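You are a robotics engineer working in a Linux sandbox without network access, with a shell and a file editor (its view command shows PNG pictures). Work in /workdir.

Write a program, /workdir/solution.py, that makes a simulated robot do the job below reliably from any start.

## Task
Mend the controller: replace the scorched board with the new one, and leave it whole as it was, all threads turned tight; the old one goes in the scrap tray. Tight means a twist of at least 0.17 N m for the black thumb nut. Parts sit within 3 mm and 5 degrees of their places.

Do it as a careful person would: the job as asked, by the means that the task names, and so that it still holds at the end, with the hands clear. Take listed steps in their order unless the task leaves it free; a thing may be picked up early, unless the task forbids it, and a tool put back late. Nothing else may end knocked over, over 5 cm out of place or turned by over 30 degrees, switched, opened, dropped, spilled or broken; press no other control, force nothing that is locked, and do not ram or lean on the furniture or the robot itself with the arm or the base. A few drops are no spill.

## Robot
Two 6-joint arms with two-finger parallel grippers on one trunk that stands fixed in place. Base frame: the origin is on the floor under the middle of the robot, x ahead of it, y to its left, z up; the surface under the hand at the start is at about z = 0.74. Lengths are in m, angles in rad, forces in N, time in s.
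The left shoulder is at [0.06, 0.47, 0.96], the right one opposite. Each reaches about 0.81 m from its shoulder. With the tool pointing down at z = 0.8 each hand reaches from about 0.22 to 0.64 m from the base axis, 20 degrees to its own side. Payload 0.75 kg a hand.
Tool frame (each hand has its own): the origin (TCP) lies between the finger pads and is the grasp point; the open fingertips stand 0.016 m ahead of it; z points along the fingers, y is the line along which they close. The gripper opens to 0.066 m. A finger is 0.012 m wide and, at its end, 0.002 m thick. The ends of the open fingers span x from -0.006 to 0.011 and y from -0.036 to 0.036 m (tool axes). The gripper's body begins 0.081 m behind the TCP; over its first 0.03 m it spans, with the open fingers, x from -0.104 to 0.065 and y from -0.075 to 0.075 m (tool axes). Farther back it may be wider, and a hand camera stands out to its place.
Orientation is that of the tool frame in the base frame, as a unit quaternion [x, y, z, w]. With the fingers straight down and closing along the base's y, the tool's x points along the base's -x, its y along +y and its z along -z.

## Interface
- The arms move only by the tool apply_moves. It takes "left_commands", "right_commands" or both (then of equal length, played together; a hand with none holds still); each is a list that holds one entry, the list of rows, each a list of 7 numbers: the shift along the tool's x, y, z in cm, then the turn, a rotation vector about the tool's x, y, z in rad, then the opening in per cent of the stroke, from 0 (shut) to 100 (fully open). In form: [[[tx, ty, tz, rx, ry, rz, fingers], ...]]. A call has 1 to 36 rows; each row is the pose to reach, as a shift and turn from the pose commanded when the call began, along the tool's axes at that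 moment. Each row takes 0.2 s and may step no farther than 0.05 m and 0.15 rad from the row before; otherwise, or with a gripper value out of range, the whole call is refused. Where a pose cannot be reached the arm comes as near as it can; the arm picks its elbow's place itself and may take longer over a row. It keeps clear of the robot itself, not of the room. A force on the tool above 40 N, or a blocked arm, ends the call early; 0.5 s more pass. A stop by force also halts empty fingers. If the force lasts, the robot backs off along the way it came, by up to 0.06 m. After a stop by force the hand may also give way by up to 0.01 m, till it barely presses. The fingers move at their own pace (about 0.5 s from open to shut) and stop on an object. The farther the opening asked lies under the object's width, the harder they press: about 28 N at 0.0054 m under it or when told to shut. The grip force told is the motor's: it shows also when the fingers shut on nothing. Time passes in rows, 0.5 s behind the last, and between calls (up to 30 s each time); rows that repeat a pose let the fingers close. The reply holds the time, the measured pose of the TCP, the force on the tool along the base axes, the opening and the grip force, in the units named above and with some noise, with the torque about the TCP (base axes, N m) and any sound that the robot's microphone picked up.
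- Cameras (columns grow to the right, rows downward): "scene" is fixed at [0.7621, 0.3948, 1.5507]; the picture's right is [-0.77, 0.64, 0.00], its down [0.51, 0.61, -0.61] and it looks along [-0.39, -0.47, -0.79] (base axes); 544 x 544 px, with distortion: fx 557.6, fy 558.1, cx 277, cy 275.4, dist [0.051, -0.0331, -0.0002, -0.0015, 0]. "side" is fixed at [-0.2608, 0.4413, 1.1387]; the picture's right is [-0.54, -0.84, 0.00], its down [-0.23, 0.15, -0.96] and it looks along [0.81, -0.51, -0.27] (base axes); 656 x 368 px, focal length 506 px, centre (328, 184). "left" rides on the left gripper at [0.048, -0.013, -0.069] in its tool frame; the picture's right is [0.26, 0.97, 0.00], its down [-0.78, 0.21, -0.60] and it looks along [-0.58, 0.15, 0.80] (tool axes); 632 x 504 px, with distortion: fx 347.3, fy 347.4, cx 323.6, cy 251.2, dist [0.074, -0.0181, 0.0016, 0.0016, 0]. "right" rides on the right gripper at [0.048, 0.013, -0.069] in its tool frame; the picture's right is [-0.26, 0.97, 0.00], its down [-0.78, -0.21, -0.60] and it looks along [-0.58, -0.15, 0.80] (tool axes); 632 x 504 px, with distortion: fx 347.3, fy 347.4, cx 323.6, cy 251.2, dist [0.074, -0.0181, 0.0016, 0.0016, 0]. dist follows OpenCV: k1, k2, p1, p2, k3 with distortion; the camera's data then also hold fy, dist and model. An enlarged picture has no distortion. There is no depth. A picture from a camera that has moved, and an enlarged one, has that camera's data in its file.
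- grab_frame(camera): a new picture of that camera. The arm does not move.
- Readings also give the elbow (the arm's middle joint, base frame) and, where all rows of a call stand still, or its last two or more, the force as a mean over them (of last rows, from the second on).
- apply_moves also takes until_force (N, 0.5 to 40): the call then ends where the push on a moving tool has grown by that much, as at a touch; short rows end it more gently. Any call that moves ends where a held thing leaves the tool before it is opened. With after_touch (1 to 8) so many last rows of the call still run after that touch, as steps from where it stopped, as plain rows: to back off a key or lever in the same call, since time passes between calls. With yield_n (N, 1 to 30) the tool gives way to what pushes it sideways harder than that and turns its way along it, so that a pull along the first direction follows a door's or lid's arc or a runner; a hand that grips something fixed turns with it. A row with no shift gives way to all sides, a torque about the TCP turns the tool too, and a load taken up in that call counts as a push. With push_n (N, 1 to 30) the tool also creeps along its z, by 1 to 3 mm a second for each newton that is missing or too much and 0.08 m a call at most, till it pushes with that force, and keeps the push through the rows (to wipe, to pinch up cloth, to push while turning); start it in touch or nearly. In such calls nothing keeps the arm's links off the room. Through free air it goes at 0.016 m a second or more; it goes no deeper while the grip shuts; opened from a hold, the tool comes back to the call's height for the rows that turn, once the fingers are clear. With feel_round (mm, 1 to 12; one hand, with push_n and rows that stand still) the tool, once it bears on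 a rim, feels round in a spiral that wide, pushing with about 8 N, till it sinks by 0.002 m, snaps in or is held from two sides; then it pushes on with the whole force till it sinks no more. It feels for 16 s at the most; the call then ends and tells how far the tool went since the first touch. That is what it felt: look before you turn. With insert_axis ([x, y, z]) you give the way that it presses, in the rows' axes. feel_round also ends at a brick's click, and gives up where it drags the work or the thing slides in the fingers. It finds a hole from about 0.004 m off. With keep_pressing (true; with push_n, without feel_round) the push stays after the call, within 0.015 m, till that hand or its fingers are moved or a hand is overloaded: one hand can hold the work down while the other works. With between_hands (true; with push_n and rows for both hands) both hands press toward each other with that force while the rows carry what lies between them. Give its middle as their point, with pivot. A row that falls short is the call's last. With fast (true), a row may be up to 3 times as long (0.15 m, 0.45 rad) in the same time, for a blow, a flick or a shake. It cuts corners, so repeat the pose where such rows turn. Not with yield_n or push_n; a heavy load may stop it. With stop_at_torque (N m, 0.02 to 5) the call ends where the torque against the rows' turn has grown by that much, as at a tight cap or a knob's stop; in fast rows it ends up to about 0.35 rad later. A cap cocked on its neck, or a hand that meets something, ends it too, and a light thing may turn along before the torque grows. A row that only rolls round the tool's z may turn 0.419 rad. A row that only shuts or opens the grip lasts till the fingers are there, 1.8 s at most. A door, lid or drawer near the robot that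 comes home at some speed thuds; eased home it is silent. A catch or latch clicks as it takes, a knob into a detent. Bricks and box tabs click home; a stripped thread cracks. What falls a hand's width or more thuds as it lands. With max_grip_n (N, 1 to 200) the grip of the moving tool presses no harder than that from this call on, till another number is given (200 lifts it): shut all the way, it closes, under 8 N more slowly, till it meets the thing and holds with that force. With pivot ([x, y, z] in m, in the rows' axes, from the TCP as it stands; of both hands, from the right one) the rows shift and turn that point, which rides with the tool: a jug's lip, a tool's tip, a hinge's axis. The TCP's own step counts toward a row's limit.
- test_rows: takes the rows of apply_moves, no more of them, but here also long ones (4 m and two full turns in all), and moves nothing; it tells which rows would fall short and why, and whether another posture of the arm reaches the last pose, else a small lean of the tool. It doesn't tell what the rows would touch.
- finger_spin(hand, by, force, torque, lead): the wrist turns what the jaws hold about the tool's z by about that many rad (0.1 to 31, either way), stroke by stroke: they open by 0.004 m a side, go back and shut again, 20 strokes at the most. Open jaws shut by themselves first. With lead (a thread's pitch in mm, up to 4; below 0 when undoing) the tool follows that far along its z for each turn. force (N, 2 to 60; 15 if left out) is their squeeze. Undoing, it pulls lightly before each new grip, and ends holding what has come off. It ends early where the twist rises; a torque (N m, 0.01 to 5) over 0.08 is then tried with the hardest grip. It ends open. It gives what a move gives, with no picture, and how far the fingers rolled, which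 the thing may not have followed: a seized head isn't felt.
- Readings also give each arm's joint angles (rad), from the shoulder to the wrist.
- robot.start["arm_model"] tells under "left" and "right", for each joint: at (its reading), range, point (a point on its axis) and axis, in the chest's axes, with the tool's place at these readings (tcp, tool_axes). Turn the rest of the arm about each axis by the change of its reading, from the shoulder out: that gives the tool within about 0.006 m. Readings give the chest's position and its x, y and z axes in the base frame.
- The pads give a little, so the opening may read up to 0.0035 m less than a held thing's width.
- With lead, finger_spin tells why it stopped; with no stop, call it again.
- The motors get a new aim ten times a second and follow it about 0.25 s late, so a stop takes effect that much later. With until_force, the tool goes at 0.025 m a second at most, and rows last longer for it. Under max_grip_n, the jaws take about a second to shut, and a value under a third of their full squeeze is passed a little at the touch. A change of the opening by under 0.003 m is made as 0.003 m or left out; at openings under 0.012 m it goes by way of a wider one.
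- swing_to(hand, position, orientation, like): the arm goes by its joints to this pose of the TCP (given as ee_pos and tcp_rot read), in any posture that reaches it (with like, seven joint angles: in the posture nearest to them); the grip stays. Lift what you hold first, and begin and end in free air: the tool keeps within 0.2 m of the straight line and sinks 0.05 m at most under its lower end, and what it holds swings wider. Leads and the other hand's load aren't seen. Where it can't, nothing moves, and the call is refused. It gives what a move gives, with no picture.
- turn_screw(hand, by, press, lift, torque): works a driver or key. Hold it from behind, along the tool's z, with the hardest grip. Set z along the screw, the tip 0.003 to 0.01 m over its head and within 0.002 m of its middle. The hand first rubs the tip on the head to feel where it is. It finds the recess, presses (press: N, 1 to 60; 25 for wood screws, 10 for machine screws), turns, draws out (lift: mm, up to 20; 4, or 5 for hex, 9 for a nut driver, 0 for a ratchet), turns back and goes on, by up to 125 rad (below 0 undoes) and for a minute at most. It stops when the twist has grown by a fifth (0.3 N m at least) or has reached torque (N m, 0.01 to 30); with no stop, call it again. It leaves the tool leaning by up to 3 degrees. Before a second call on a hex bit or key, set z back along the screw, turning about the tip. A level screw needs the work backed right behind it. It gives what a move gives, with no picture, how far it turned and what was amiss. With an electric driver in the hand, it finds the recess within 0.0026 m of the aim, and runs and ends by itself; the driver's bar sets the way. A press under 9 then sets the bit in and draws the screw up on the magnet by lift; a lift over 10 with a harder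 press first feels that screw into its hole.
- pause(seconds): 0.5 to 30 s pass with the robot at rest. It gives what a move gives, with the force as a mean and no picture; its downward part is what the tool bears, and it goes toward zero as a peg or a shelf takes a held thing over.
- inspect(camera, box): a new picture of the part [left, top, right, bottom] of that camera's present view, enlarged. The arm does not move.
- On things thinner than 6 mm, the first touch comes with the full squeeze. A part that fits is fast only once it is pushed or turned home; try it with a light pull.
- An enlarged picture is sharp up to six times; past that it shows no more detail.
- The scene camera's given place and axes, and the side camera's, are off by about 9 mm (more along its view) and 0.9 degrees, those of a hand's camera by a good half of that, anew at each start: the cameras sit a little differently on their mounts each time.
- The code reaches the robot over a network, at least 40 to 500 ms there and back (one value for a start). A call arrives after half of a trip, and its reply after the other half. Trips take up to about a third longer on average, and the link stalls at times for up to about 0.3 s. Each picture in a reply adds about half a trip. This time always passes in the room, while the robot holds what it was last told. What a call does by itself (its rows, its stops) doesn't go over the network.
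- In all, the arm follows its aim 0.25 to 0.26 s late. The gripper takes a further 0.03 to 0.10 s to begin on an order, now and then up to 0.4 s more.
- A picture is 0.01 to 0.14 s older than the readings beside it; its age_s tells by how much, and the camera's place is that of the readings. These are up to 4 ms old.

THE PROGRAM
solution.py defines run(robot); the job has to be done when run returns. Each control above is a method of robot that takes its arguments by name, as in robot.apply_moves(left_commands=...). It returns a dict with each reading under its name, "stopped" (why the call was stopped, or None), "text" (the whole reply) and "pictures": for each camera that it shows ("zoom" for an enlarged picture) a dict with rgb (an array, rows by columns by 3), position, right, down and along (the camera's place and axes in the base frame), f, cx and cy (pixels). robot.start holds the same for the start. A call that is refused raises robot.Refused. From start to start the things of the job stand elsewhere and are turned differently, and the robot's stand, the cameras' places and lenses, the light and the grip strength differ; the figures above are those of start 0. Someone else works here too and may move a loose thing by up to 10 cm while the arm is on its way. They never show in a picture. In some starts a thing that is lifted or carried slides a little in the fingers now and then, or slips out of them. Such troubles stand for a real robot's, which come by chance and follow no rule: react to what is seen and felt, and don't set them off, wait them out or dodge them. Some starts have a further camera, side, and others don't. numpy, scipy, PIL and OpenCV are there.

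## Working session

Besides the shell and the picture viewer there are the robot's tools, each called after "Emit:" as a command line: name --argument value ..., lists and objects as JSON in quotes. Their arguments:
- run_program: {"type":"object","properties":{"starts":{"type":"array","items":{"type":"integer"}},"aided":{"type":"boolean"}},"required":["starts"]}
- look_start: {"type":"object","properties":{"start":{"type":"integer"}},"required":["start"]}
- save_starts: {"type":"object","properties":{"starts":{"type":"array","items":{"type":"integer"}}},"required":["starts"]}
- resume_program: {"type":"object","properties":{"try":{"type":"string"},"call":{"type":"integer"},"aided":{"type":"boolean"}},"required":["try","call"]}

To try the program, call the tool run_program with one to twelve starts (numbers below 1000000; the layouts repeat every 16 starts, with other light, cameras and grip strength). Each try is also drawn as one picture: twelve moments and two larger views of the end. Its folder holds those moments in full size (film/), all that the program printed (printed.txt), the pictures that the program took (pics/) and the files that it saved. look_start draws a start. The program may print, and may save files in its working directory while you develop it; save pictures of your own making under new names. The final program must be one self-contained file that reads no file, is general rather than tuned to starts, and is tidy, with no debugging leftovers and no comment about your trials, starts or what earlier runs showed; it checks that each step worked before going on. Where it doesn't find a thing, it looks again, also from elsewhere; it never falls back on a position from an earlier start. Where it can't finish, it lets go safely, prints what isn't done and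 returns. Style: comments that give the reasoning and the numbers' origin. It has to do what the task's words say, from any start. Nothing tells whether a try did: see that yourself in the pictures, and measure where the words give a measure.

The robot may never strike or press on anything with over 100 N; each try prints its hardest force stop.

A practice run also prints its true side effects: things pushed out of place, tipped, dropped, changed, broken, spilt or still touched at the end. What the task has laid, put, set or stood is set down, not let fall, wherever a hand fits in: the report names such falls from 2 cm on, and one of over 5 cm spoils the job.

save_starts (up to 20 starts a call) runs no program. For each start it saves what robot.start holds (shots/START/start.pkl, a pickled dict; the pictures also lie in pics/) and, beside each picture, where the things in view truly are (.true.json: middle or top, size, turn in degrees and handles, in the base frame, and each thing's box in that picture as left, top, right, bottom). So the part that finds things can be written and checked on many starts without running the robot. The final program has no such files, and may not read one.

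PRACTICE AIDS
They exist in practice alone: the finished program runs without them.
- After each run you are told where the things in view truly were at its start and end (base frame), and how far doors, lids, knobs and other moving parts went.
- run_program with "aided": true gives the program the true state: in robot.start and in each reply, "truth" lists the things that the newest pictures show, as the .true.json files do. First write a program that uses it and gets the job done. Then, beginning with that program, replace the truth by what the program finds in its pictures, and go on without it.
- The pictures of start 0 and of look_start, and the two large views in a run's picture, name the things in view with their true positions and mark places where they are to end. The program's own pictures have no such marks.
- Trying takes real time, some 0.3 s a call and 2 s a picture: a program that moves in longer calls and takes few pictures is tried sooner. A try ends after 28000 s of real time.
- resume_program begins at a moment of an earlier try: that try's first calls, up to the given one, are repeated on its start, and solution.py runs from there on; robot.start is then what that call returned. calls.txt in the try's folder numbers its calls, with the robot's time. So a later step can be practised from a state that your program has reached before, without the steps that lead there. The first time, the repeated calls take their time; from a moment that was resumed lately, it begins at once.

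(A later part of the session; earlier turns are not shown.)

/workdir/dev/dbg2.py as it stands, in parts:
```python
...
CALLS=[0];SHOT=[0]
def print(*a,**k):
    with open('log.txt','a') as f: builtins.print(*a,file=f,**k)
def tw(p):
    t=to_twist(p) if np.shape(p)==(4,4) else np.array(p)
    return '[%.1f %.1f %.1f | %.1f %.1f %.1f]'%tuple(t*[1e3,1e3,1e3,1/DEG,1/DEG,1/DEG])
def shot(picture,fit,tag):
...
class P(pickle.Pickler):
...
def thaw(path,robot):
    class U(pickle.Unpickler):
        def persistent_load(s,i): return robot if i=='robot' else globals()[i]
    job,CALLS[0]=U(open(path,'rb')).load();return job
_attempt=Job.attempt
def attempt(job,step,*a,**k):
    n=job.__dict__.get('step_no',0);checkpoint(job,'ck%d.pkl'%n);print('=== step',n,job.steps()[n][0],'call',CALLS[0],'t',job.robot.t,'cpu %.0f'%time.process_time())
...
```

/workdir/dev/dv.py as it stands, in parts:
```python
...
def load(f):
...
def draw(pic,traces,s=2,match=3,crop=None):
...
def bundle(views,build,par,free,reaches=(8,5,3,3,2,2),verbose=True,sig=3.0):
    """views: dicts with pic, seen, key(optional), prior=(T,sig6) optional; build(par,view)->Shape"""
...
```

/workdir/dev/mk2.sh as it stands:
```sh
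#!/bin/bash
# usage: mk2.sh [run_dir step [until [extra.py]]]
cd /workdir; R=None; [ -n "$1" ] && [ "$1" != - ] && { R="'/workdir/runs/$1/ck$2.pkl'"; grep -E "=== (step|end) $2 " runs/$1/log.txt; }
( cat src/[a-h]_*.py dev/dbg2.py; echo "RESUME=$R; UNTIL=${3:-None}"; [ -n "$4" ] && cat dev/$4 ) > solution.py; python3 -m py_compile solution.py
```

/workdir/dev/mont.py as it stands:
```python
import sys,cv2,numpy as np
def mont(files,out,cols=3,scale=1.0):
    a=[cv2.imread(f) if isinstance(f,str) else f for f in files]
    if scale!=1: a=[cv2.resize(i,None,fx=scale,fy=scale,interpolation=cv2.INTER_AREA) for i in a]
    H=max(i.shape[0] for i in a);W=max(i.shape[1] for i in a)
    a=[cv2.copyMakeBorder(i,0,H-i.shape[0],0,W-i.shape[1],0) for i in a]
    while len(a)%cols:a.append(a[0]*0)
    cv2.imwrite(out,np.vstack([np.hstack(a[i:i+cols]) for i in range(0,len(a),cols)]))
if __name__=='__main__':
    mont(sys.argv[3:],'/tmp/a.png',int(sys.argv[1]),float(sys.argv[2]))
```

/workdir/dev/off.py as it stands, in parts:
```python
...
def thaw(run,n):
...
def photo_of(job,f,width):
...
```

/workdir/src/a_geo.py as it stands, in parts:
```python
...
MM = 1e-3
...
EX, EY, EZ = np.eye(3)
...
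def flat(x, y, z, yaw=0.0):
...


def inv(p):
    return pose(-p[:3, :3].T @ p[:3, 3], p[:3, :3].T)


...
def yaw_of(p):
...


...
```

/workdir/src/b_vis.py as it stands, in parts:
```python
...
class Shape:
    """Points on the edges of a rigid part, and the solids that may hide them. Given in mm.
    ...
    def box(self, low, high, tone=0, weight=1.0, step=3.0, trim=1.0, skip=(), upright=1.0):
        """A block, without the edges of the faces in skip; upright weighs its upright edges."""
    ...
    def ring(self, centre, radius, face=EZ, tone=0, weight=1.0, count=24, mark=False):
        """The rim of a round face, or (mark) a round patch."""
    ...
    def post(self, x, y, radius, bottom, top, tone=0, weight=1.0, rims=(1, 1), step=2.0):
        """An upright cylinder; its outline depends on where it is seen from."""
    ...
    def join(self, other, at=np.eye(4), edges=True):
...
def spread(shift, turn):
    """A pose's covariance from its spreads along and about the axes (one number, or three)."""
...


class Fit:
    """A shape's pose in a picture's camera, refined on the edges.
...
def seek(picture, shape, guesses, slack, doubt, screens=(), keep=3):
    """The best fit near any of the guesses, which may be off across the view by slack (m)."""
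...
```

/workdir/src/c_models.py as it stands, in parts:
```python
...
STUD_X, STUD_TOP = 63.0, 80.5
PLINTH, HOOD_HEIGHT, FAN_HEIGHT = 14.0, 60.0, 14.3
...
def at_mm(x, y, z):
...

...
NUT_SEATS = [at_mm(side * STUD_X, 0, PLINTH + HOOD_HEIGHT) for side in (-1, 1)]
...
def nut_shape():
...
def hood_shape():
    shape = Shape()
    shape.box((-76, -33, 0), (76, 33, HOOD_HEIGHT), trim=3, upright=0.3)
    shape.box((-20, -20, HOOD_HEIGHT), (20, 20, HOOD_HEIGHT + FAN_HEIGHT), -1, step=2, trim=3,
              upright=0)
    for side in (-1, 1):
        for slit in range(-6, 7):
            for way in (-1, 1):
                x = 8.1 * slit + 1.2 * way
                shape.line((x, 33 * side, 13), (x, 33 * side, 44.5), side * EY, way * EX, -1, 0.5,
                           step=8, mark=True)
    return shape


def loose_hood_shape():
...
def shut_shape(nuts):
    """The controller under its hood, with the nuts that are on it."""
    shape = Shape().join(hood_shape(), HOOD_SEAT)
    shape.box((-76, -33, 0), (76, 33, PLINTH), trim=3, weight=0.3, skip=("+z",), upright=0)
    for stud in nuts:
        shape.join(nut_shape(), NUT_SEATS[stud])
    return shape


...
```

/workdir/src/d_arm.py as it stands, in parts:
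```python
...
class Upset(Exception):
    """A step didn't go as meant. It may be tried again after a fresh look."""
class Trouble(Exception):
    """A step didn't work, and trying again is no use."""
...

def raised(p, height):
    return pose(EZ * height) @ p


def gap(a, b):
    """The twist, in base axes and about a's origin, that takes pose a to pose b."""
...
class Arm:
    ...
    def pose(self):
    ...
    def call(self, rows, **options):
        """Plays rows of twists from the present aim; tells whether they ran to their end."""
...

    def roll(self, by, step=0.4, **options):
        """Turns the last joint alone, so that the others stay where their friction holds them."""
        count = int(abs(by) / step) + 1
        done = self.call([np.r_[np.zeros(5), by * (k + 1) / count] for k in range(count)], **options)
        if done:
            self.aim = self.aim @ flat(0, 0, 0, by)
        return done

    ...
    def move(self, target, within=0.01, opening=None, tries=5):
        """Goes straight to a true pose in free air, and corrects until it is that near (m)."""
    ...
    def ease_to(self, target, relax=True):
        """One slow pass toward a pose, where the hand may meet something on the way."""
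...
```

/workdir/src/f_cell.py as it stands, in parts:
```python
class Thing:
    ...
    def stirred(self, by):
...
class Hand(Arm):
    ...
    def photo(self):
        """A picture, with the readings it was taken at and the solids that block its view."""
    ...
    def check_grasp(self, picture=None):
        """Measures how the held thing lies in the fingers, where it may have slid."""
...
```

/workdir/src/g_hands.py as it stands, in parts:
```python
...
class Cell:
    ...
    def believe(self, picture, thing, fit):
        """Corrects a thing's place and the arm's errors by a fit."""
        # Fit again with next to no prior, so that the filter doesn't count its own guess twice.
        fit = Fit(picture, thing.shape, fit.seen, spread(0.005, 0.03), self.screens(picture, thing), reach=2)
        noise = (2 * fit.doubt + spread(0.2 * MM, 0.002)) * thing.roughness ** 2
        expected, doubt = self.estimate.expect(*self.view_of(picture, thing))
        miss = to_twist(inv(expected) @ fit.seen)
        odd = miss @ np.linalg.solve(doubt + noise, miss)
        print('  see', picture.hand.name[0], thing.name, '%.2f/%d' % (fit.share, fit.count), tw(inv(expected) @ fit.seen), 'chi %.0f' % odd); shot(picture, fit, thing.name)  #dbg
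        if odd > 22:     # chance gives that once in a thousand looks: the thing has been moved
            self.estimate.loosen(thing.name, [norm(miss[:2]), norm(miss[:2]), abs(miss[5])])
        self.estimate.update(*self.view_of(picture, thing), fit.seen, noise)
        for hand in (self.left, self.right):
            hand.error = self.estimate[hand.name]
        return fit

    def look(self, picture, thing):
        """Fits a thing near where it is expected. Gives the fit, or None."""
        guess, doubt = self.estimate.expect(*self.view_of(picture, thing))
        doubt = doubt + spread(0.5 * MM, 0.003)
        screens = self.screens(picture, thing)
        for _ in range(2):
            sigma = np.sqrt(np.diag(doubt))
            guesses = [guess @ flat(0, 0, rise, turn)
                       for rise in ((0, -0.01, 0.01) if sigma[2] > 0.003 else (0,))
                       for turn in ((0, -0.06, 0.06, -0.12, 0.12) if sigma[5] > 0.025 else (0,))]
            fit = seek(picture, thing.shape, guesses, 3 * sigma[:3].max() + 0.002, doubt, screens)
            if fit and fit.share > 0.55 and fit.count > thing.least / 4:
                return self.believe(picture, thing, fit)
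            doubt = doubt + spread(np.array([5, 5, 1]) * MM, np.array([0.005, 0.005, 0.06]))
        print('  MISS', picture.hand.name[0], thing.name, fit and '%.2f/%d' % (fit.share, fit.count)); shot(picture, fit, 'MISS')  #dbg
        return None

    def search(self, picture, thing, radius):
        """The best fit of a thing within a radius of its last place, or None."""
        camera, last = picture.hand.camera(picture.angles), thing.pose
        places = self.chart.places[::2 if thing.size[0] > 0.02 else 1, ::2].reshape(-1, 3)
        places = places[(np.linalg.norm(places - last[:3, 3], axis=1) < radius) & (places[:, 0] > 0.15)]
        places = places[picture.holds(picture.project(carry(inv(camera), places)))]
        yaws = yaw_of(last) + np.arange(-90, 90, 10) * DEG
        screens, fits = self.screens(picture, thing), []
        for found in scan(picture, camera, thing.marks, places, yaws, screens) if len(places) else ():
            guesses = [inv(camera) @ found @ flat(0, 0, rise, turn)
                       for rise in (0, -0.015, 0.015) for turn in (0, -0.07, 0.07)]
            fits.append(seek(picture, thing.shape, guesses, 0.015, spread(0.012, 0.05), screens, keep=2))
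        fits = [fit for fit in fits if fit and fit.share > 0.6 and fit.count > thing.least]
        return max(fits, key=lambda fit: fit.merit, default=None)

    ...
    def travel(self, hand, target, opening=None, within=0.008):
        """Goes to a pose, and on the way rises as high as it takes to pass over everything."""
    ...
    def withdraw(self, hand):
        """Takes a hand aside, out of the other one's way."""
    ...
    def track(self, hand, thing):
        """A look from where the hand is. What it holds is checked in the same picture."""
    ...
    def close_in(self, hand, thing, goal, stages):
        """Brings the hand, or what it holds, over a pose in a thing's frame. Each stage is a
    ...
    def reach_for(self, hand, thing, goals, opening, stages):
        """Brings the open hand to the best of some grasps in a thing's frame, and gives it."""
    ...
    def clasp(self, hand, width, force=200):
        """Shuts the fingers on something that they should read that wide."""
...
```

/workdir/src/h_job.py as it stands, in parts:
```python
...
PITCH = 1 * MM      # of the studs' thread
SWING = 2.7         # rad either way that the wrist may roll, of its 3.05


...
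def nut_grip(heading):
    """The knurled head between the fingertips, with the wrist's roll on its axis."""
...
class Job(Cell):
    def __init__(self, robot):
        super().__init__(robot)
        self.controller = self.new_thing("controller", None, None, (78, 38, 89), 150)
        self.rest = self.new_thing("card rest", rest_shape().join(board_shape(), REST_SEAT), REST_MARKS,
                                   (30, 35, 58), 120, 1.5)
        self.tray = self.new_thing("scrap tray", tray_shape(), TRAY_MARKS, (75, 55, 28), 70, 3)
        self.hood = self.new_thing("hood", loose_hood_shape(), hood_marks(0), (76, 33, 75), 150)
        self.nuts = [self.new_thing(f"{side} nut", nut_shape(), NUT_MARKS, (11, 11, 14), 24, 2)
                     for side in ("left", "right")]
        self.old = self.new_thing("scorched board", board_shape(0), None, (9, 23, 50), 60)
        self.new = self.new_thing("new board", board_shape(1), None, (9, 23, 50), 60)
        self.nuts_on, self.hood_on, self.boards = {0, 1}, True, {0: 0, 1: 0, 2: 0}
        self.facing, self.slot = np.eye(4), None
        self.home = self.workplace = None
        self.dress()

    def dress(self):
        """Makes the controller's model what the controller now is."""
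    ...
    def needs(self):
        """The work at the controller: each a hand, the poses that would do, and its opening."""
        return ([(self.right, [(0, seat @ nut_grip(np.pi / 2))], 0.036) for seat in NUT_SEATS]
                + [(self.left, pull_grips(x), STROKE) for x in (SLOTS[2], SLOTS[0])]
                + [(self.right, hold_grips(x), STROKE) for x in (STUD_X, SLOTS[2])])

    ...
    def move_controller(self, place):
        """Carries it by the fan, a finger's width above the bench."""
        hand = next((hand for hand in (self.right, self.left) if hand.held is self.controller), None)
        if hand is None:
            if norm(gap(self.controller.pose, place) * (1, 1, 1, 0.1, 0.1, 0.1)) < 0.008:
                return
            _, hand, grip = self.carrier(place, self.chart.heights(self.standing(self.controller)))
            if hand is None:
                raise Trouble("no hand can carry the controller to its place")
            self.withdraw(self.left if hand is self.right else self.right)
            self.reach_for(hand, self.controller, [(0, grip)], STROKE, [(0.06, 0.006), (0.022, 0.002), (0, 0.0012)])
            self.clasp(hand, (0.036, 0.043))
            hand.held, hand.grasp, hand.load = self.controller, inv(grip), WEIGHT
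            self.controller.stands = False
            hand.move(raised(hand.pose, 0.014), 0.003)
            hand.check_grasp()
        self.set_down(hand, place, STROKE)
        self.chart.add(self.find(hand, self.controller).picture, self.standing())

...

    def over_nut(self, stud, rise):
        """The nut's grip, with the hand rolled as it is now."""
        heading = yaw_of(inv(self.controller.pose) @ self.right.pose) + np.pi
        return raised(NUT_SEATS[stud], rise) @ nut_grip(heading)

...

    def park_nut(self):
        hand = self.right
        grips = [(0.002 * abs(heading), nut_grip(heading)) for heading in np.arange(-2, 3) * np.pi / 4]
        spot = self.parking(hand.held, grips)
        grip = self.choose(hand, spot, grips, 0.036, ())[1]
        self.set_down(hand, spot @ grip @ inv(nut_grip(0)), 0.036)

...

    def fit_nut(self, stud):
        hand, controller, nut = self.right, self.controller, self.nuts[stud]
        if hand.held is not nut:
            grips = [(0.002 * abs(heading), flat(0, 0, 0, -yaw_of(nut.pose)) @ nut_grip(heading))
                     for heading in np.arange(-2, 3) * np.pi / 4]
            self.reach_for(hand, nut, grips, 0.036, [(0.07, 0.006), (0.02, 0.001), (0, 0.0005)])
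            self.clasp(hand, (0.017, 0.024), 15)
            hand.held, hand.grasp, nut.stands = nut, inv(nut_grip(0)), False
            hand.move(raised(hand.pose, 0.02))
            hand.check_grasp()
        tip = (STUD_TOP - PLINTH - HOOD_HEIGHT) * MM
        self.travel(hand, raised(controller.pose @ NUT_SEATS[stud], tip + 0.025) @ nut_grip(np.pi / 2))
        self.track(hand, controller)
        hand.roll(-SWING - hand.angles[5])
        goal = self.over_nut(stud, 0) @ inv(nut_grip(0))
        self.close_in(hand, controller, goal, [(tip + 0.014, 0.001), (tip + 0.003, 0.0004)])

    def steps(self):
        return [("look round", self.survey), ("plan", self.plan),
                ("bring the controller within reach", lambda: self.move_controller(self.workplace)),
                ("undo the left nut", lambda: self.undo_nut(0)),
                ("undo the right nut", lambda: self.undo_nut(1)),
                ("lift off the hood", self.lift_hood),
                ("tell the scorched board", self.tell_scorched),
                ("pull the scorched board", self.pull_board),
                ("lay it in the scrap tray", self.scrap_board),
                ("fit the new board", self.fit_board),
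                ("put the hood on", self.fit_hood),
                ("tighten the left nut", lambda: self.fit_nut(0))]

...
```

View /tmp/a.png

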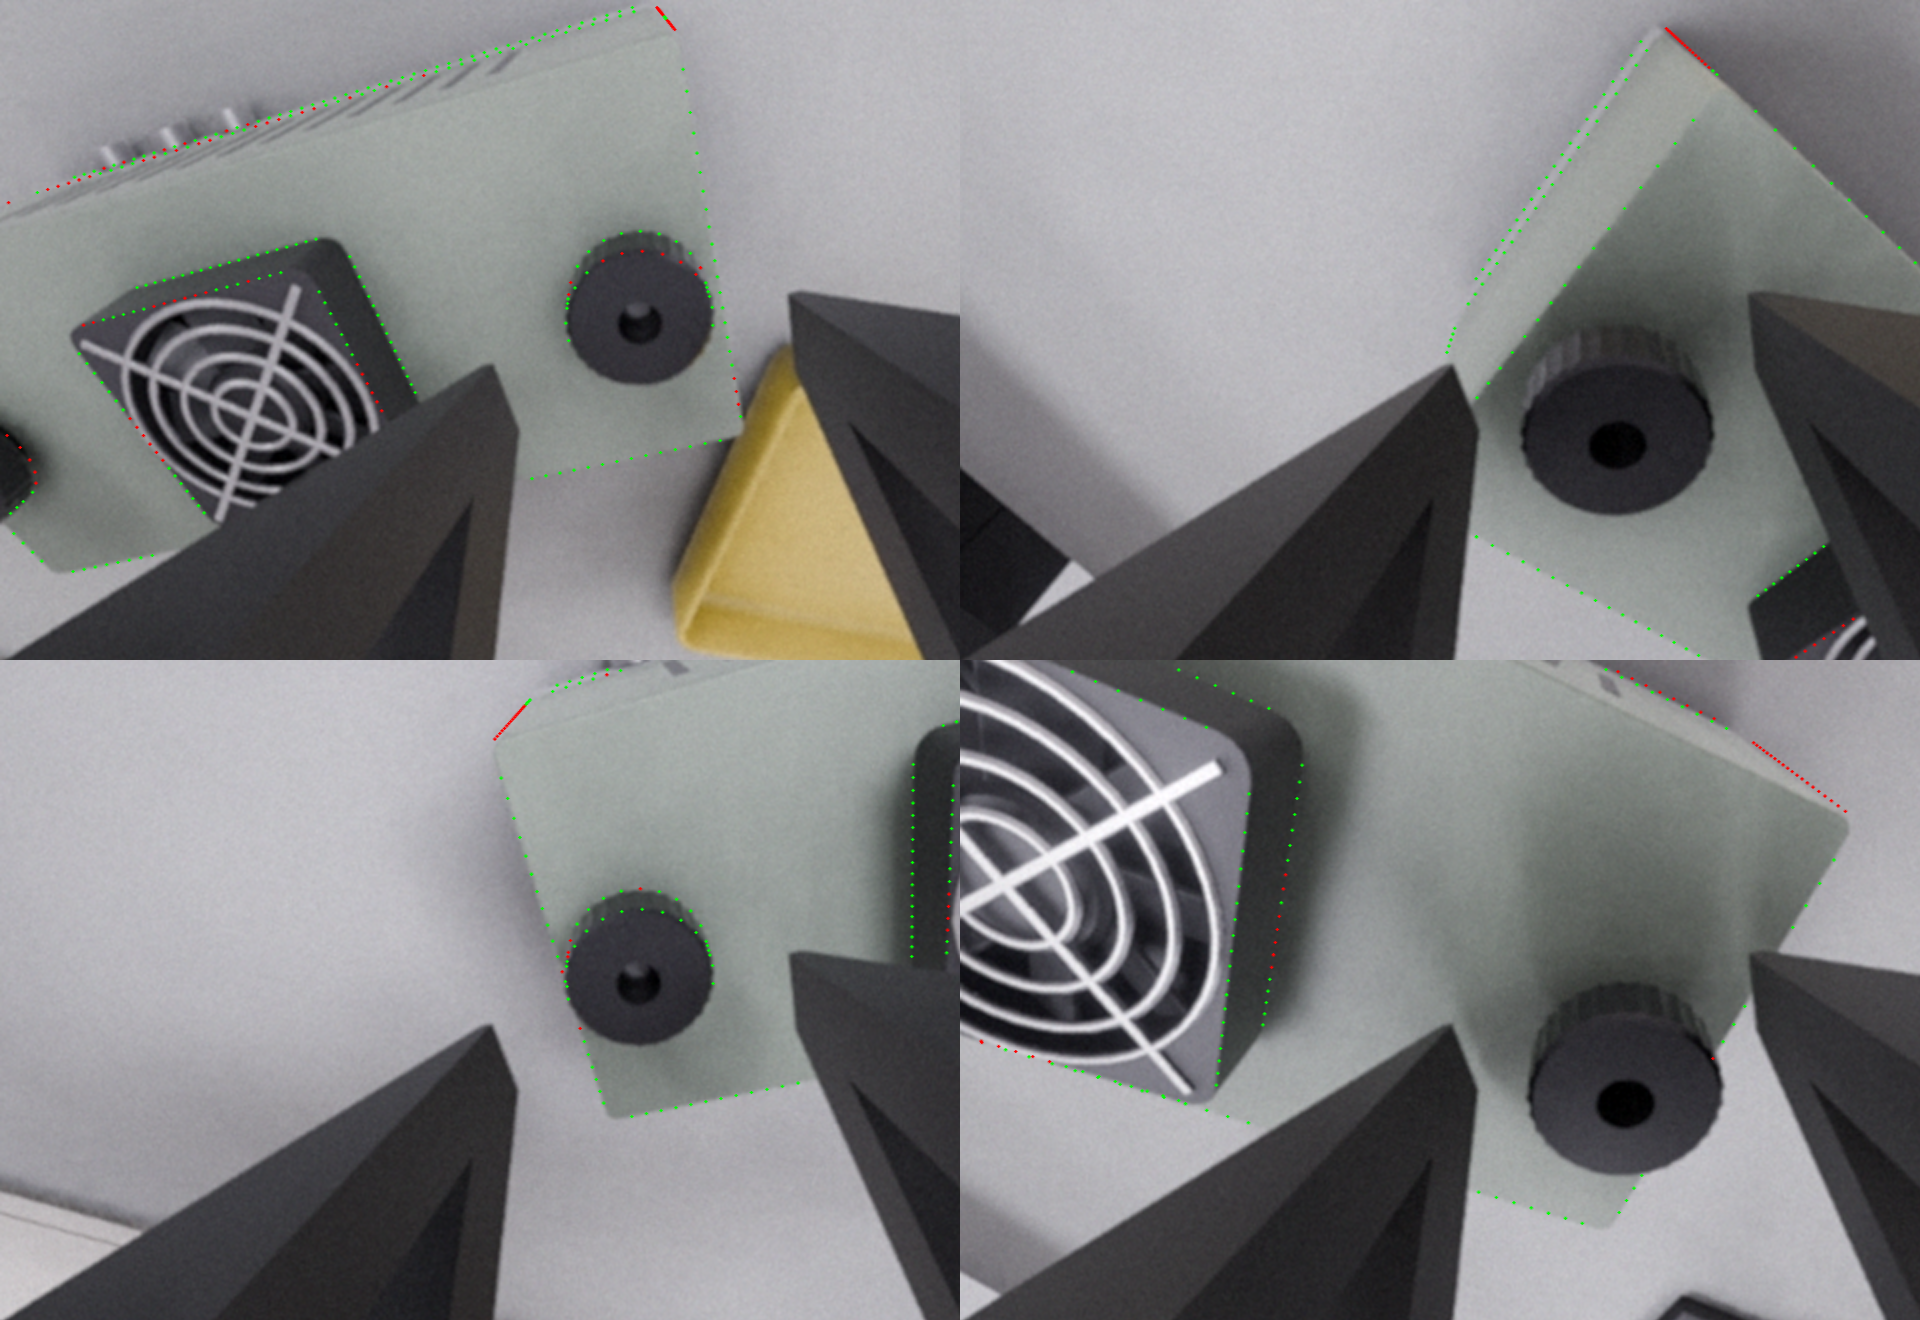

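```bash
cd /workdir && python3 - <<'E'
import re
def sub(f,a,b,n=1):
    s=open(f).read(); assert s.count(a)>=1,(f,a); open(f,'w').write(s.replace(a,b) if n==0 else s.replace(a,b,n))
sub('src/c_models.py','shape.box((-76, -33, 0), (76, 33, HOOD_HEIGHT), trim=3, upright=0.3)','shape.box((-76, -33, 0), (76, 33, HOOD_HEIGHT), trim=3, upright=0)')
sub('src/c_models.py','''    """The controller under its hood, with the nuts that are on it."""''','''    """The controller under its hood; nuts gives the height (m) of the nut on each stud that has one."""''')
sub('src/c_models.py','''    for stud in nuts:
        shape.join(nut_shape(), NUT_SEATS[stud])''','''    for stud, height in nuts.items():
        shape.join(nut_shape(), raised(NUT_SEATS[stud], height))''')
sub('src/d_arm.py','''def raised(p, height):
    return pose(EZ * height) @ p


''','')
sub('src/a_geo.py','''def inv(p):''','''def raised(p, height):
    return pose(EZ * height) @ p


def inv(p):''')
sub('src/d_arm.py','''    def roll(self, by, step=0.4, **options):
        """Turns the last joint alone, so that the others stay where their friction holds them."""
        count = int(abs(by) / step) + 1
        done = self.call([np.r_[np.zeros(5), by * (k + 1) / count] for k in range(count)], **options)
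''','''    def roll(self, by, opening=None, step=0.41, **options):
        """Sets the fingers, and then turns the last joint alone, so that the others stay where
        their friction holds them. Tells whether the turn ran to its end."""
        count = int(abs(by) / step) + 1
        shares = np.arange(1, count + 1) / count
        if opening is not None:
            self.opening, shares = opening, np.r_[0, 0, shares]
        done = self.call([np.r_[np.zeros(5), by * share] for share in shares], **options)
''')
sub('src/g_hands.py','''    def look(self, picture, thing):
        """Fits a thing near where it is expected. Gives the fit, or None."""
''','''    def sight(self, picture, thing):
        """Fits a thing near where it is expected. Gives the fit, or None."""
''')
sub('src/g_hands.py','''                return self.believe(picture, thing, fit)
            doubt =''','''                return fit
            doubt =''')
sub('src/g_hands.py','''    def search(self, picture''','''    def look(self, picture, thing):
        fit = self.sight(picture, thing)
        return fit and self.believe(picture, thing, fit)

    def search(self, picture''')
s=open('src/h_job.py').read()
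s=s.replace("self.nuts_on, self.hood_on, self.boards = {0, 1}, True","self.nuts_on, self.hood_on, self.boards = {0: 0.0, 1: 0.0}, True")
s=s.replace('''SWING = 2.7         # rad either way that the wrist may roll, of its 3.05
''','''THREAD = (STUD_TOP - PLINTH - HOOD_HEIGHT) * MM     # what stands out of the hood
SWING = 2.8         # rad either way that the wrist may roll, of its 3.05
ROUND_NUT = 0.034   # the fingers' opening round a nut
NUT_WIDTH, FAN_WIDTH = (0.017, 0.024), (0.036, 0.043)
''')
a=s.index("    def over_nut(self");b=s.index("    def park_nut(self")
s=s[:a]+'''    def over_nut(self, stud, height):
        """The grip of a nut that high on its stud, with the hand rolled as it is now."""
        heading = yaw_of(inv(self.controller.pose) @ self.right.pose) + np.pi
        return raised(NUT_SEATS[stud], height) @ nut_grip(heading)

    def reach_nut(self, stud):
        self.withdraw(self.left)
        grip = raised(NUT_SEATS[stud], self.nuts_on[stud]) @ nut_grip(np.pi / 2)
        self.reach_for(self.right, self.controller, [(0, grip)], ROUND_NUT, [(0.05, 0.006), (0.02, 0.002)])

    def wind_back(self, stud, to):
        """Lets go of a nut, rolls the wrist back to that angle, and centres on the nut anew."""
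        hand = self.right
        hand.roll(to - hand.angles[5], ROUND_NUT)
        self.close_in(hand, self.controller, self.over_nut(stud, self.nuts_on[stud]), [(0, 0.0013)])

    def wind(self, stud, to, force, **options):
        """Turns a nut until the wrist is at that angle; tells whether it got there."""
        hand, before = self.right, self.right.angles[5]
        done = hand.roll(to - before, 0, max_grip_n=force, **options)
        print('  wind %.2f M %.2f w %.4f F %.0f' % (hand.angles[5] - before, hand.torque, hand.width, hand.reply['right_grasp_force']), hand.force)  #dbg
        if not NUT_WIDTH[0] < hand.width < NUT_WIDTH[1]:
            raise Upset("the fingers missed the nut")
        self.nuts_on[stud] = np.clip(self.nuts_on[stud] - (hand.angles[5] - before) / (2 * np.pi) * PITCH, 0, THREAD)
        self.dress()
        self.controller.stirred(0.0007)
        return done

    def gauge(self, stud):
        """How high a nut is above its seat, by the hood's outline without it."""
        picture, nut = self.right.photo(), self.nuts[stud]
        shape = shut_shape({other: height for other, height in self.nuts_on.items() if other != stud})
        self.controller.shape = shape.join(nut.shape, inv(self.controller.pose) @ self.right.pose @ inv(nut_grip(0)), False)
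        hood = self.sight(picture, self.controller)
        self.dress()
        if not hood:
            raise Upset("the hood isn't seen beside the nut")
        seat = hood.seen @ NUT_SEATS[stud]
        fit = max((Fit(picture, nut.shape, seat, spread(np.array([0.6, 0.6, 20]) * MM, 0.003), picture.fingers,
                       begin=seat @ at_mm(0, 0, height)) for height in range(0, 22, 2)), key=lambda fit: fit.merit)
        print('  gauge %.2f/%d %.2f/%d' % (hood.share, hood.count, fit.share, fit.count), tw(inv(seat) @ fit.seen), 'count %.1f' % (self.nuts_on.get(stud, 9) * 1e3), self.right.force); shot(picture, fit, 'gauge')  #dbg
        return (inv(seat) @ fit.seen)[2, 3]

    def is_free(self, stud):
        """A light pull on the nut in the fingers: does it leave the stud?"""
        hand, start = self.right, self.right.pose
        hand.ease_to(raised(start, 0.006), relax=False)
        if self.gauge(stud) > THREAD + 0.0025:
            return True
        hand.ease_to(start)
        self.controller.stirred(0.001)
        return False

    def undo_nut(self, stud):
        hand, nut = self.right, self.nuts[stud]
        if stud in self.nuts_on:
            self.reach_nut(stud)
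            for _ in range(12):
                self.wind_back(stud, SWING)
                self.wind(stud, -SWING, 15 if self.nuts_on[stud] else 200)
                # Never let go of a nut that is off.
                if self.nuts_on[stud] > THREAD - 1.1 * PITCH and self.is_free(stud):
                    break
            else:
                raise Trouble(f"the {nut.name} doesn't come off")
            del self.nuts_on[stud]
            self.dress()
            hand.held, hand.grasp = nut, inv(nut_grip(0))
            hand.move(raised(hand.pose, 0.015))
            hand.check_grasp()
        if hand.held is nut:
            self.park_nut()

'''+s[b:]
s=s.replace("0.036, ())[1]","ROUND_NUT, ())[1]").replace("inv(nut_grip(0)), 0.036)","inv(nut_grip(0)), ROUND_NUT)").replace("nut_grip(np.pi / 2))], 0.036)","nut_grip(np.pi / 2))], ROUND_NUT)").replace("(0.036, 0.043))","FAN_WIDTH)").replace("NUT_WIDTH, FAN_WIDTH = (0.017, 0.024), FAN_WIDTH","NUT_WIDTH, FAN_WIDTH = (0.017, 0.024), (0.036, 0.043)")
a=s.index("    def fit_nut(self");b=s.index("    def steps(self")
s=s[:a]+'''    def start_nut(self, stud):
        hand, controller, nut = self.right, self.controller, self.nuts[stud]
        if hand.held is not nut:
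            grips = [(0.002 * abs(heading), flat(0, 0, 0, -yaw_of(nut.pose)) @ nut_grip(heading))
                     for heading in np.arange(-2, 3) * np.pi / 4]
            self.reach_for(hand, nut, grips, ROUND_NUT, [(0.07, 0.006), (0.02, 0.001), (0, 0.0005)])
            self.clasp(hand, NUT_WIDTH, 15)
            hand.held, hand.grasp, nut.stands = nut, inv(nut_grip(0)), False
            hand.move(raised(hand.pose, 0.02))
            hand.check_grasp()
        self.travel(hand, raised(controller.pose @ NUT_SEATS[stud], THREAD + 0.025) @ nut_grip(np.pi / 2))
        self.track(hand, controller)
        for _ in range(3):
            hand.roll(-SWING - hand.angles[5])
            seat = self.over_nut(stud, 0) @ inv(nut_grip(0))
            self.close_in(hand, controller, seat, [(THREAD + 0.012, 0.001), (THREAD + 0.003, 0.0005)])
            hand.ease_to(raised(controller.pose @ seat, THREAD - 0.003) @ inv(hand.grasp), relax=False)
            self.gauge(stud)  #dbg
            hand.roll(SWING - hand.angles[5])
            self.gauge(stud)  #dbg
            if not self.is_free(stud):
                hand.held, self.nuts_on[stud] = None, THREAD - PITCH
                self.dress()
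                return
        raise Upset(f"the {nut.name} doesn't take its thread")

    def fit_nut(self, stud):
        hand, nut = self.right, self.nuts[stud]
        if stud in self.nuts_on:
            self.reach_nut(stud)
        else:
            self.start_nut(stud)
        for _ in range(10):
            self.wind_back(stud, -SWING)
            if not self.wind(stud, SWING, 18, stop_at_torque=0.06):
                break
        self.nuts_on[stud] = 0.0
        for _ in range(6):
            self.wind_back(stud, -1.0)
            if not self.wind(stud, 0.4, 200, step=0.07, stop_at_torque=0.21):
                break
        else:
            raise Upset(f"the {nut.name} doesn't get tight")
        hand.grip(ROUND_NUT)
        if self.gauge(stud) > 0.0015:
            raise Trouble(f"the {nut.name} is stuck above its seat")
        hand.move(raised(hand.pose, 0.03))

'''+s[b:]
s=s.replace('''("tighten the left nut", lambda: self.fit_nut(0))]''','''("tighten the left nut", lambda: self.fit_nut(0)),
                ("tighten the right nut", lambda: self.fit_nut(1)),
                ("put the controller back", lambda: self.move_controller(self.home))]''')
open('src/h_job.py','w').write(s)
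E
cat >> dev/dbg2.py <<'E'
E
python3 - <<'E'
s=open('/workdir/dev/dbg2.py').read()
s=s.replace("    job,CALLS[0]=U(open(path,'rb')).load();return job","    job,CALLS[0]=U(open(path,'rb')).load()\n    if 'mend' in globals(): mend(job)\n    return job")
open('/workdir/dev/dbg2.py','w').write(s)
E
cat > dev/x3.py <<'E'
def mend(job):
    job.nuts_on={0:0.0,1:0.0};job.dress();job.hood.shape=loose_hood_shape()
E
grep -n "FAN_WIDTH" src/h_job.py | head; dev/mk2.sh 022_start9 3 None x3.py
```

```text
12:NUT_WIDTH, FAN_WIDTH = (0.017, 0.024), (0.036, 0.043)
162:            self.clasp(hand, FAN_WIDTH)
285:            self.clasp(hand, FAN_WIDTH)
422:            self.clasp(hand, FAN_WIDTH)
=== step 3 undo the left nut call 39 t 59.7 cpu 2
```

Emit:
resume_program --try "022_start9" --call 39

```text
start 9: the program ran to its end; ended at 322 s after 119 calls; force stops 0; side effects: none; picture: runs/025_start9/film.png
truly, at the start (base frame, m): controller base middle [0.476, -0.145, 0.78], turned -61.0 degrees; fan hood middle [0.476, -0.145, 0.791], turned -61.0 degrees; board middle [0.347, -0.276, 0.773], turned -65.0 degrees; black thumb nut middle [0.446, -0.09, 0.821], turned -61.0 degrees; black thumb nut middle [0.507, -0.201, 0.821], turned -61.0 degrees; scrap top [0.445, 0.13, 0.744], turned -90.0 degrees; card rest middle [0.345, -0.273, 0.751], turned -65.0 degrees; scrap tray middle [0.445, 0.13, 0.754], turned -90.0 degrees; controller leaflet middle [0.71, -0.12, 0.873], turned -97.0 degrees
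truly, at the end (base frame, m): controller base middle [0.388, -0.053, 0.78], turned -62.0 degrees; fan hood middle [0.468, -0.388, 0.777], turned -62.0 degrees; board middle [0.374, -0.026, 0.781], turned -62.0 degrees; board middle [0.389, -0.054, 0.781], turned -62.0 degrees; board middle [0.347, -0.276, 0.773], turned -65.0 degrees; black thumb nut middle [0.308, -0.146, 0.747], turned 153.0 degrees; black thumb nut middle [0.488, -0.178, 0.747], turned 64.0 degrees; scorched board middle [0.404, -0.082, 0.781], turned -62.0 degrees; scrap top [0.445, 0.13, 0.744], turned -90.0 degrees; card rest middle [0.345, -0.273, 0.751], turned -65.0 degrees; scrap tray middle [0.445, 0.13, 0.754], turned -90.0 degrees; controller leaflet middle [0.71, -0.12, 0.873], turned -97.0 degrees
truly, parts that move: mailer right inner wall turns from 90 (shut) to 0 (open) degrees: 0 at the start, 0 to 0 on the way, 0 at the end
FAILED at step 7
```

```bash
cd /workdir; dev/lastlog 130 | grep -v "stage 0.000"
```

```text
runs/025_start9/
=== step 3 undo the left nut call 39 t 0 cpu 0
  see r controller 0.76/254 [0.5 -0.3 -0.5 | 0.0 -0.1 -0.1] chi 1
  stage 0.050 miss 2.6 [-0.7 0.7 4.1 | 0.2 -0.1 -0.0]
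  see r controller 0.76/198 [0.2 0.7 0.5 | 0.4 -0.1 0.2] chi 7
  stage 0.020 miss 1.9 [-0.0 -0.9 2.7 | 0.2 -0.1 -0.2]
  see r controller 0.73/121 [-0.0 -0.7 0.1 | 0.2 -0.0 -0.1] chi 1
  wind -5.58 M 0.02 w 0.0204 F 30 [-4.3 -6.8  0.3]
  see r controller 0.73/122 [-0.1 0.2 0.3 | 0.4 -0.1 0.4] chi 2
  wind -5.57 M -0.00 w 0.0213 F 14 [-1.5 -1.7 -0.2]
  see r controller 0.69/116 [0.0 0.1 0.1 | 0.2 -0.0 -0.0] chi 0
  wind -5.56 M 0.01 w 0.0207 F 13 [-2.  -2.8 -0.2]
  see r controller 0.71/120 [-0.5 -0.1 0.2 | 0.1 0.0 0.3] chi 1
  wind -5.56 M 0.02 w 0.0207 F 13 [-0.7 -1.3  0.2]
  see r controller 0.72/119 [0.5 -0.4 0.2 | -0.0 -0.1 0.0] chi 1
  wind -5.57 M 0.01 w 0.0213 F 14 [-0.8 -1.6 -0.8]
  see r controller 0.75/123 [-0.4 0.4 -0.1 | 0.0 0.0 0.2] chi 1
  wind -5.55 M 0.03 w 0.0207 F 14 [1.1 1.7 0.5]
  see r controller 0.73/121 [-0.6 -0.4 -0.1 | 0.0 0.0 0.2] chi 1
  wind -5.56 M 0.01 w 0.0213 F 15 [-2.5 -2.6  0.1]
  gauge 0.79/72 0.60/26 [-0.7 -0.1 10.8 | -0.0 -0.0 0.0] count 6.2 [ 0.2 -0.4 -2.6]
  grasp left nut 0.68/33 [-1.2 -0.1 -0.1 | 0.2 3.1 0.1] w 0.0213
  grasp left nut 0.61/28 [0.6 -0.0 0.8 | 0.1 -5.2 -0.0] w 0.0213
  touch 0.004 [-1.0 -0.3 -1.8 | -0.0 0.4 -0.1] [-1.2 -2.   0.1]
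  touch 0.008 [-1.8 -0.7 -5.0 | -0.3 0.3 0.2] [-3.1 -3.4  8.3]
  see r left nut 0.89/44 [-0.6 0.3 -1.5 | -0.1 -0.1 0.0] chi 0
=== step 4 undo the right nut call 86 t 164.8 cpu 3
  see r controller 0.89/173 [-0.4 1.5 1.3 | 0.2 0.3 0.0] chi 1
  stage 0.050 miss 1.9 [0.7 0.1 2.9 | 0.4 -0.5 -0.0]
  see r controller 0.83/128 [-0.4 -0.4 0.2 | -0.2 0.3 0.1] chi 1
  stage 0.020 miss 1.1 [-0.9 -0.5 0.5 | -0.3 0.3 0.1]
  see r controller 0.75/140 [-0.0 -1.4 0.1 | -0.5 -0.1 0.2] chi 2
  wind -5.57 M 0.00 w 0.0210 F 30 [2.3 2.  4.3]
  see r controller 0.77/142 [-0.4 -0.3 0.1 | -0.1 0.0 -0.1] chi 1
  wind -5.55 M -0.01 w 0.0207 F 14 [2.4 1.7 5.7]
  see r controller 0.74/142 [0.2 0.1 -0.0 | -0.1 -0.1 -0.2] chi 0
  wind -5.56 M 0.02 w 0.0210 F 13 [-0.7 -0.8  0.7]
  see r controller 0.75/137 [0.0 -0.9 -0.3 | -0.1 -0.2 -0.2] chi 2
  wind -5.57 M 0.02 w 0.0207 F 13 [-2.1 -4.4  0.1]
  see r controller 0.76/138 [0.2 0.0 -0.1 | 0.0 -0.1 -0.1] chi 0
  wind -5.55 M -0.03 w 0.0210 F 14 [0.  0.1 1.7]
  see r controller 0.76/141 [-0.1 -0.2 -0.1 | -0.0 -0.0 -0.3] chi 0
  wind -5.56 M 0.03 w 0.0207 F 13 [-2.7 -3.2  0. ]
  see r controller 0.70/129 [0.8 -0.7 -0.2 | 0.1 -0.1 -0.4] chi 3
  wind -5.56 M -0.01 w 0.0213 F 14 [ 0.7 -0.6  0.1]
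  gauge 0.57/102 0.58/28 [-0.0 -0.6 12.4 | 0.0 -0.0 0.0] count 6.2 [-0.1 -0.4 -2.5]
  grasp right nut 0.71/35 [-1.8 -0.1 -0.7 | 0.0 2.7 -0.0] w 0.0213
  grasp right nut 0.65/29 [0.2 -0.1 1.0 | 0.0 -3.5 0.0] w 0.0213
  touch 0.004 [-1.7 -0.7 -3.8 | -0.1 0.2 -0.0] [-3.6 -3.8  0.2]
  see r right nut 0.85/41 [-0.9 0.4 -1.3 | -0.1 0.3 0.0] chi 0
=== step 5 lift off the hood call 130 t 267.3 cpu 6
  see r controller 0.86/179 [0.5 0.5 0.7 | 0.0 -0.1 -0.3] chi 0
  stage 0.060 miss 2.9 [-0.5 0.5 4.6 | 0.4 0.1 -0.3]
  see r controller 0.82/147 [-0.2 -0.4 0.1 | -0.1 0.1 -0.0] chi 1
  stage 0.022 miss 1.7 [-1.0 -0.5 2.2 | 0.1 0.1 0.2]
  see r controller 0.78/133 [-0.1 -0.1 -0.4 | -0.1 0.0 -0.0] chi 1
  clasp r 0.0396 29.9
  grasp hood 0.64/116 [0.7 -0.0 0.2 | 0.1 -0.4 -0.1] w 0.0396
  grasp hood 0.68/125 [0.0 -0.0 0.0 | 0.0 -0.1 -0.1] w 0.0396
  touch 0.004 [-1.5 -0.7 -4.7 | -0.2 0.5 0.2] [-3.2  0.2  2.9]
  see r hood 0.85/188 [-0.1 -0.5 0.9 | 0.2 -0.3 -0.2] chi 2
=== step 6 tell the scorched board call 153 t 307.7 cpu 8
  see r controller 0.85/978 [0.5 -0.8 0.1 | 0.1 -0.1 0.2] chi 1
facing 829.3107542335812 250.31489361702128
sinks [177.8 175.1  82.3]
=== step 7 pull the scorched board call 155 t 311.9 cpu 9
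  MISS l controller 0.28/208
Traceback (most recent call last):
  File "solution.py", line 1871, in run
    for name,step in job.steps()[job.__dict__.get('step_no',0):UNTIL]: job.attempt(step)
                                                                       ~~~~~~~~~~~^^^^^^
  File "solution.py", line 1865, in attempt
    _attempt(job,step,*a,**k);job.step_no=n+1
    ~~~~~~~~^^^^^^^^^^^^^^^^^
  File "solution.py", line 1824, in attempt
    step()
    ~~~~^^
  File "solution.py", line 1643, in pull_board
    self.close_in(puller, controller, pull @ aside, [(0.04, 0.006)])
    ~~~~~~~~~~~~~^^^^^^^^^^^^^^^^^^^^^^^^^^^^^^^^^^^^^^^^^^^^^^^^^^^
  File "solution.py", line 1266, in close_in
    fit = self.track(hand, thing)
  File "solution.py", line 1254, in track
    raise Upset(f"the {thing.name} isn't where it was")
<run_path>.Upset: the controller isn't where it was
```

```bash
cd /workdir && ls runs/025_start9/*.jpg | sed 's/.*\///' | tr '\n' ' '; python3 dev/mont.py 2 1 runs/025_start9/s*gauge.jpg runs/025_start9/s*MISS.jpg $(ls runs/025_start9/s*controller.jpg | tail -1)
```

```text
s001_c41_controller.jpg s002_c44_controller.jpg s003_c48_controller.jpg s004_c52_controller.jpg s005_c57_controller.jpg s006_c60_controller.jpg s007_c64_controller.jpg s008_c67_controller.jpg s009_c70_controller.jpg s010_c73_gauge.jpg s011_c74_grasp.jpg s012_c79_grasp.jpg s013_c86_left_nut.jpg s014_c89_controller.jpg s015_c92_controller.jpg s016_c95_controller.jpg s017_c98_controller.jpg s018_c101_controller.jpg s019_c105_controller.jpg s020_c108_controller.jpg s021_c111_controller.jpg s022_c115_controller.jpg s023_c118_gauge.jpg s024_c119_grasp.jpg s025_c124_grasp.jpg s026_c130_right_nut.jpg s027_c133_controller.jpg s028_c135_controller.jpg s029_c138_controller.jpg s030_c142_grasp.jpg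 s031_c147_grasp.jpg s032_c153_hood.jpg s033_c155_controller.jpg s034_c158_MISS.jpg 
```

View /tmp/a.png

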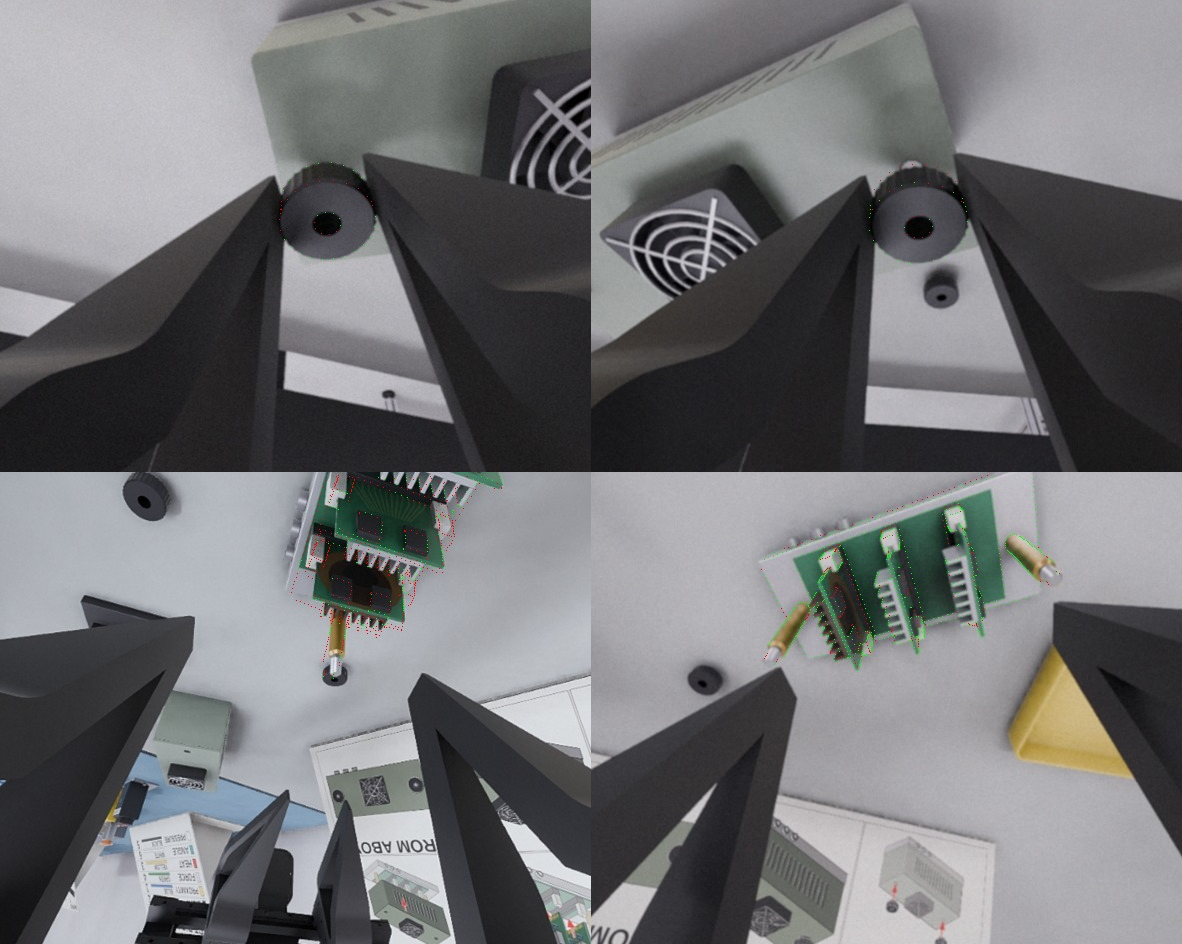

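```bash
cd /workdir && cat > dev/m21.py <<'E'
exec(open('/workdir/dev/off.py').read())
fs=sorted(glob.glob('runs/025_start9/pics/*right.png'))
job=thaw('025_start9',4);hand=job.right
def build(p,v=None):
    s=Shape();s.ring((0,0,p['top']),p['rt'],EZ,-1);s.post(0,0,p['r'],p['bot'],p['top']-p['ch'],-1,rims=(1,0))
    s.ring((0,0,p['top']),p['hole'],count=12,mark=True,tone=-1);return s
par=dict(r=10.8,rt=10.6,bot=5.2,top=14,ch=0.4,hole=3.05)
views=[]
for k in [0,1,2,3,5,8,9,10,12,13,14,15,17,20,22,23,25]:
    held=k in (9,10,22,23);p=photo_of(job,fs[k],0.021 if held else 0.034)
    up={0:50,1:20,12:50,13:50,14:20,25:50}.get(k,0)
    g=hand.eye@at_mm(0,0,up)@inv(nut_grip(0))
    fit=seek(p,build(par),[g@at_mm(0,0,z) for z in (0,-4,4)],0.006,spread(0.004,0.005),p.fingers)
    print(k,'%.2f'%fit.share,fit.count,tw(inv(g)@fit.seen));views.append(dict(pic=p,seen=fit.seen,screens=p.fingers,trace=fit.trace,prior=(g,np.r_[[0.003 if up else 0.0015]*3,[0.006]*3])))
par=bundle(views,build,par,['r','rt','bot','ch','hole'],reaches=(3,3,2,2,2))
ims=[]
for v in [views[i] for i in (0,1,2,6,8,11,14,16)]:
    c=v['trace'].pixels.mean(0).astype(int);v['pic'].rgb=(255*(v['pic'].rgb/255.)**0.6).astype(np.uint8)
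    ims.append(draw(v['pic'],v['trace'],3,crop=(c[0]-62,c[1]-62,c[0]+62,c[1]+62)))
cv2.imwrite('/tmp/a.png',np.vstack([np.hstack(ims[:4]),np.hstack(ims[4:])]))
E
python3 dev/m21.py
```

```text
0 0.45 23 [2.2 -5.6 2.2 | -2.4 -1.3 -0.8]
1 0.31 15 [-5.1 1.5 -2.4 | 0.8 3.7 0.1]
2 0.35 18 [-4.3 0.7 -12.0 | 0.6 4.2 0.0]
3 0.67 35 [0.4 -0.6 -1.0 | -0.2 1.7 -0.3]
5 0.68 36 [0.1 0.4 -0.9 | 0.3 1.6 0.1]
8 0.68 33 [1.4 0.3 -1.8 | 0.0 -1.3 0.1]
9 0.66 31 [1.3 -0.2 -1.2 | 0.3 1.3 0.0]
10 0.76 38 [0.5 -0.1 0.1 | 0.2 1.0 0.0]
12 0.00 0 [-1.0 -2.4 -4.3 | -0.9 0.2 -0.3]
13 0.85 41 [2.5 0.8 1.7 | 0.4 -1.0 0.2]
14 0.33 17 [-4.8 2.4 -8.1 | 1.3 3.2 0.4]
15 0.23 11 [-5.0 1.6 -2.6 | 1.0 3.4 0.3]
17 0.73 36 [0.8 0.4 -0.9 | 0.3 -0.1 0.2]
20 0.69 33 [0.4 1.0 0.2 | 0.5 -0.1 0.3]
22 0.81 35 [1.5 0.8 0.1 | 0.7 0.5 0.4]
23 0.69 34 [1.4 -0.2 0.5 | 0.1 0.3 0.0]
25 0.06 3 [-1.5 5.2 -0.7 | 2.3 0.7 0.8]
r=10.71(0.06) rt=10.31(0.06) bot=5.77(0.08) ch=0.40(3.00) hole=3.16(0.02)
[[0.47 0.27 0.33 0.79 0.81 0.77 0.86 0.8  0.   0.79 0.37 0.23 0.83 0.9  0.91 0.82 0.02]
 [0.62 0.69 0.77 0.39 0.39 0.38 0.41 0.33 0.55 0.37 0.54 0.71 0.32 0.35 0.3  0.35 0.61]]
```

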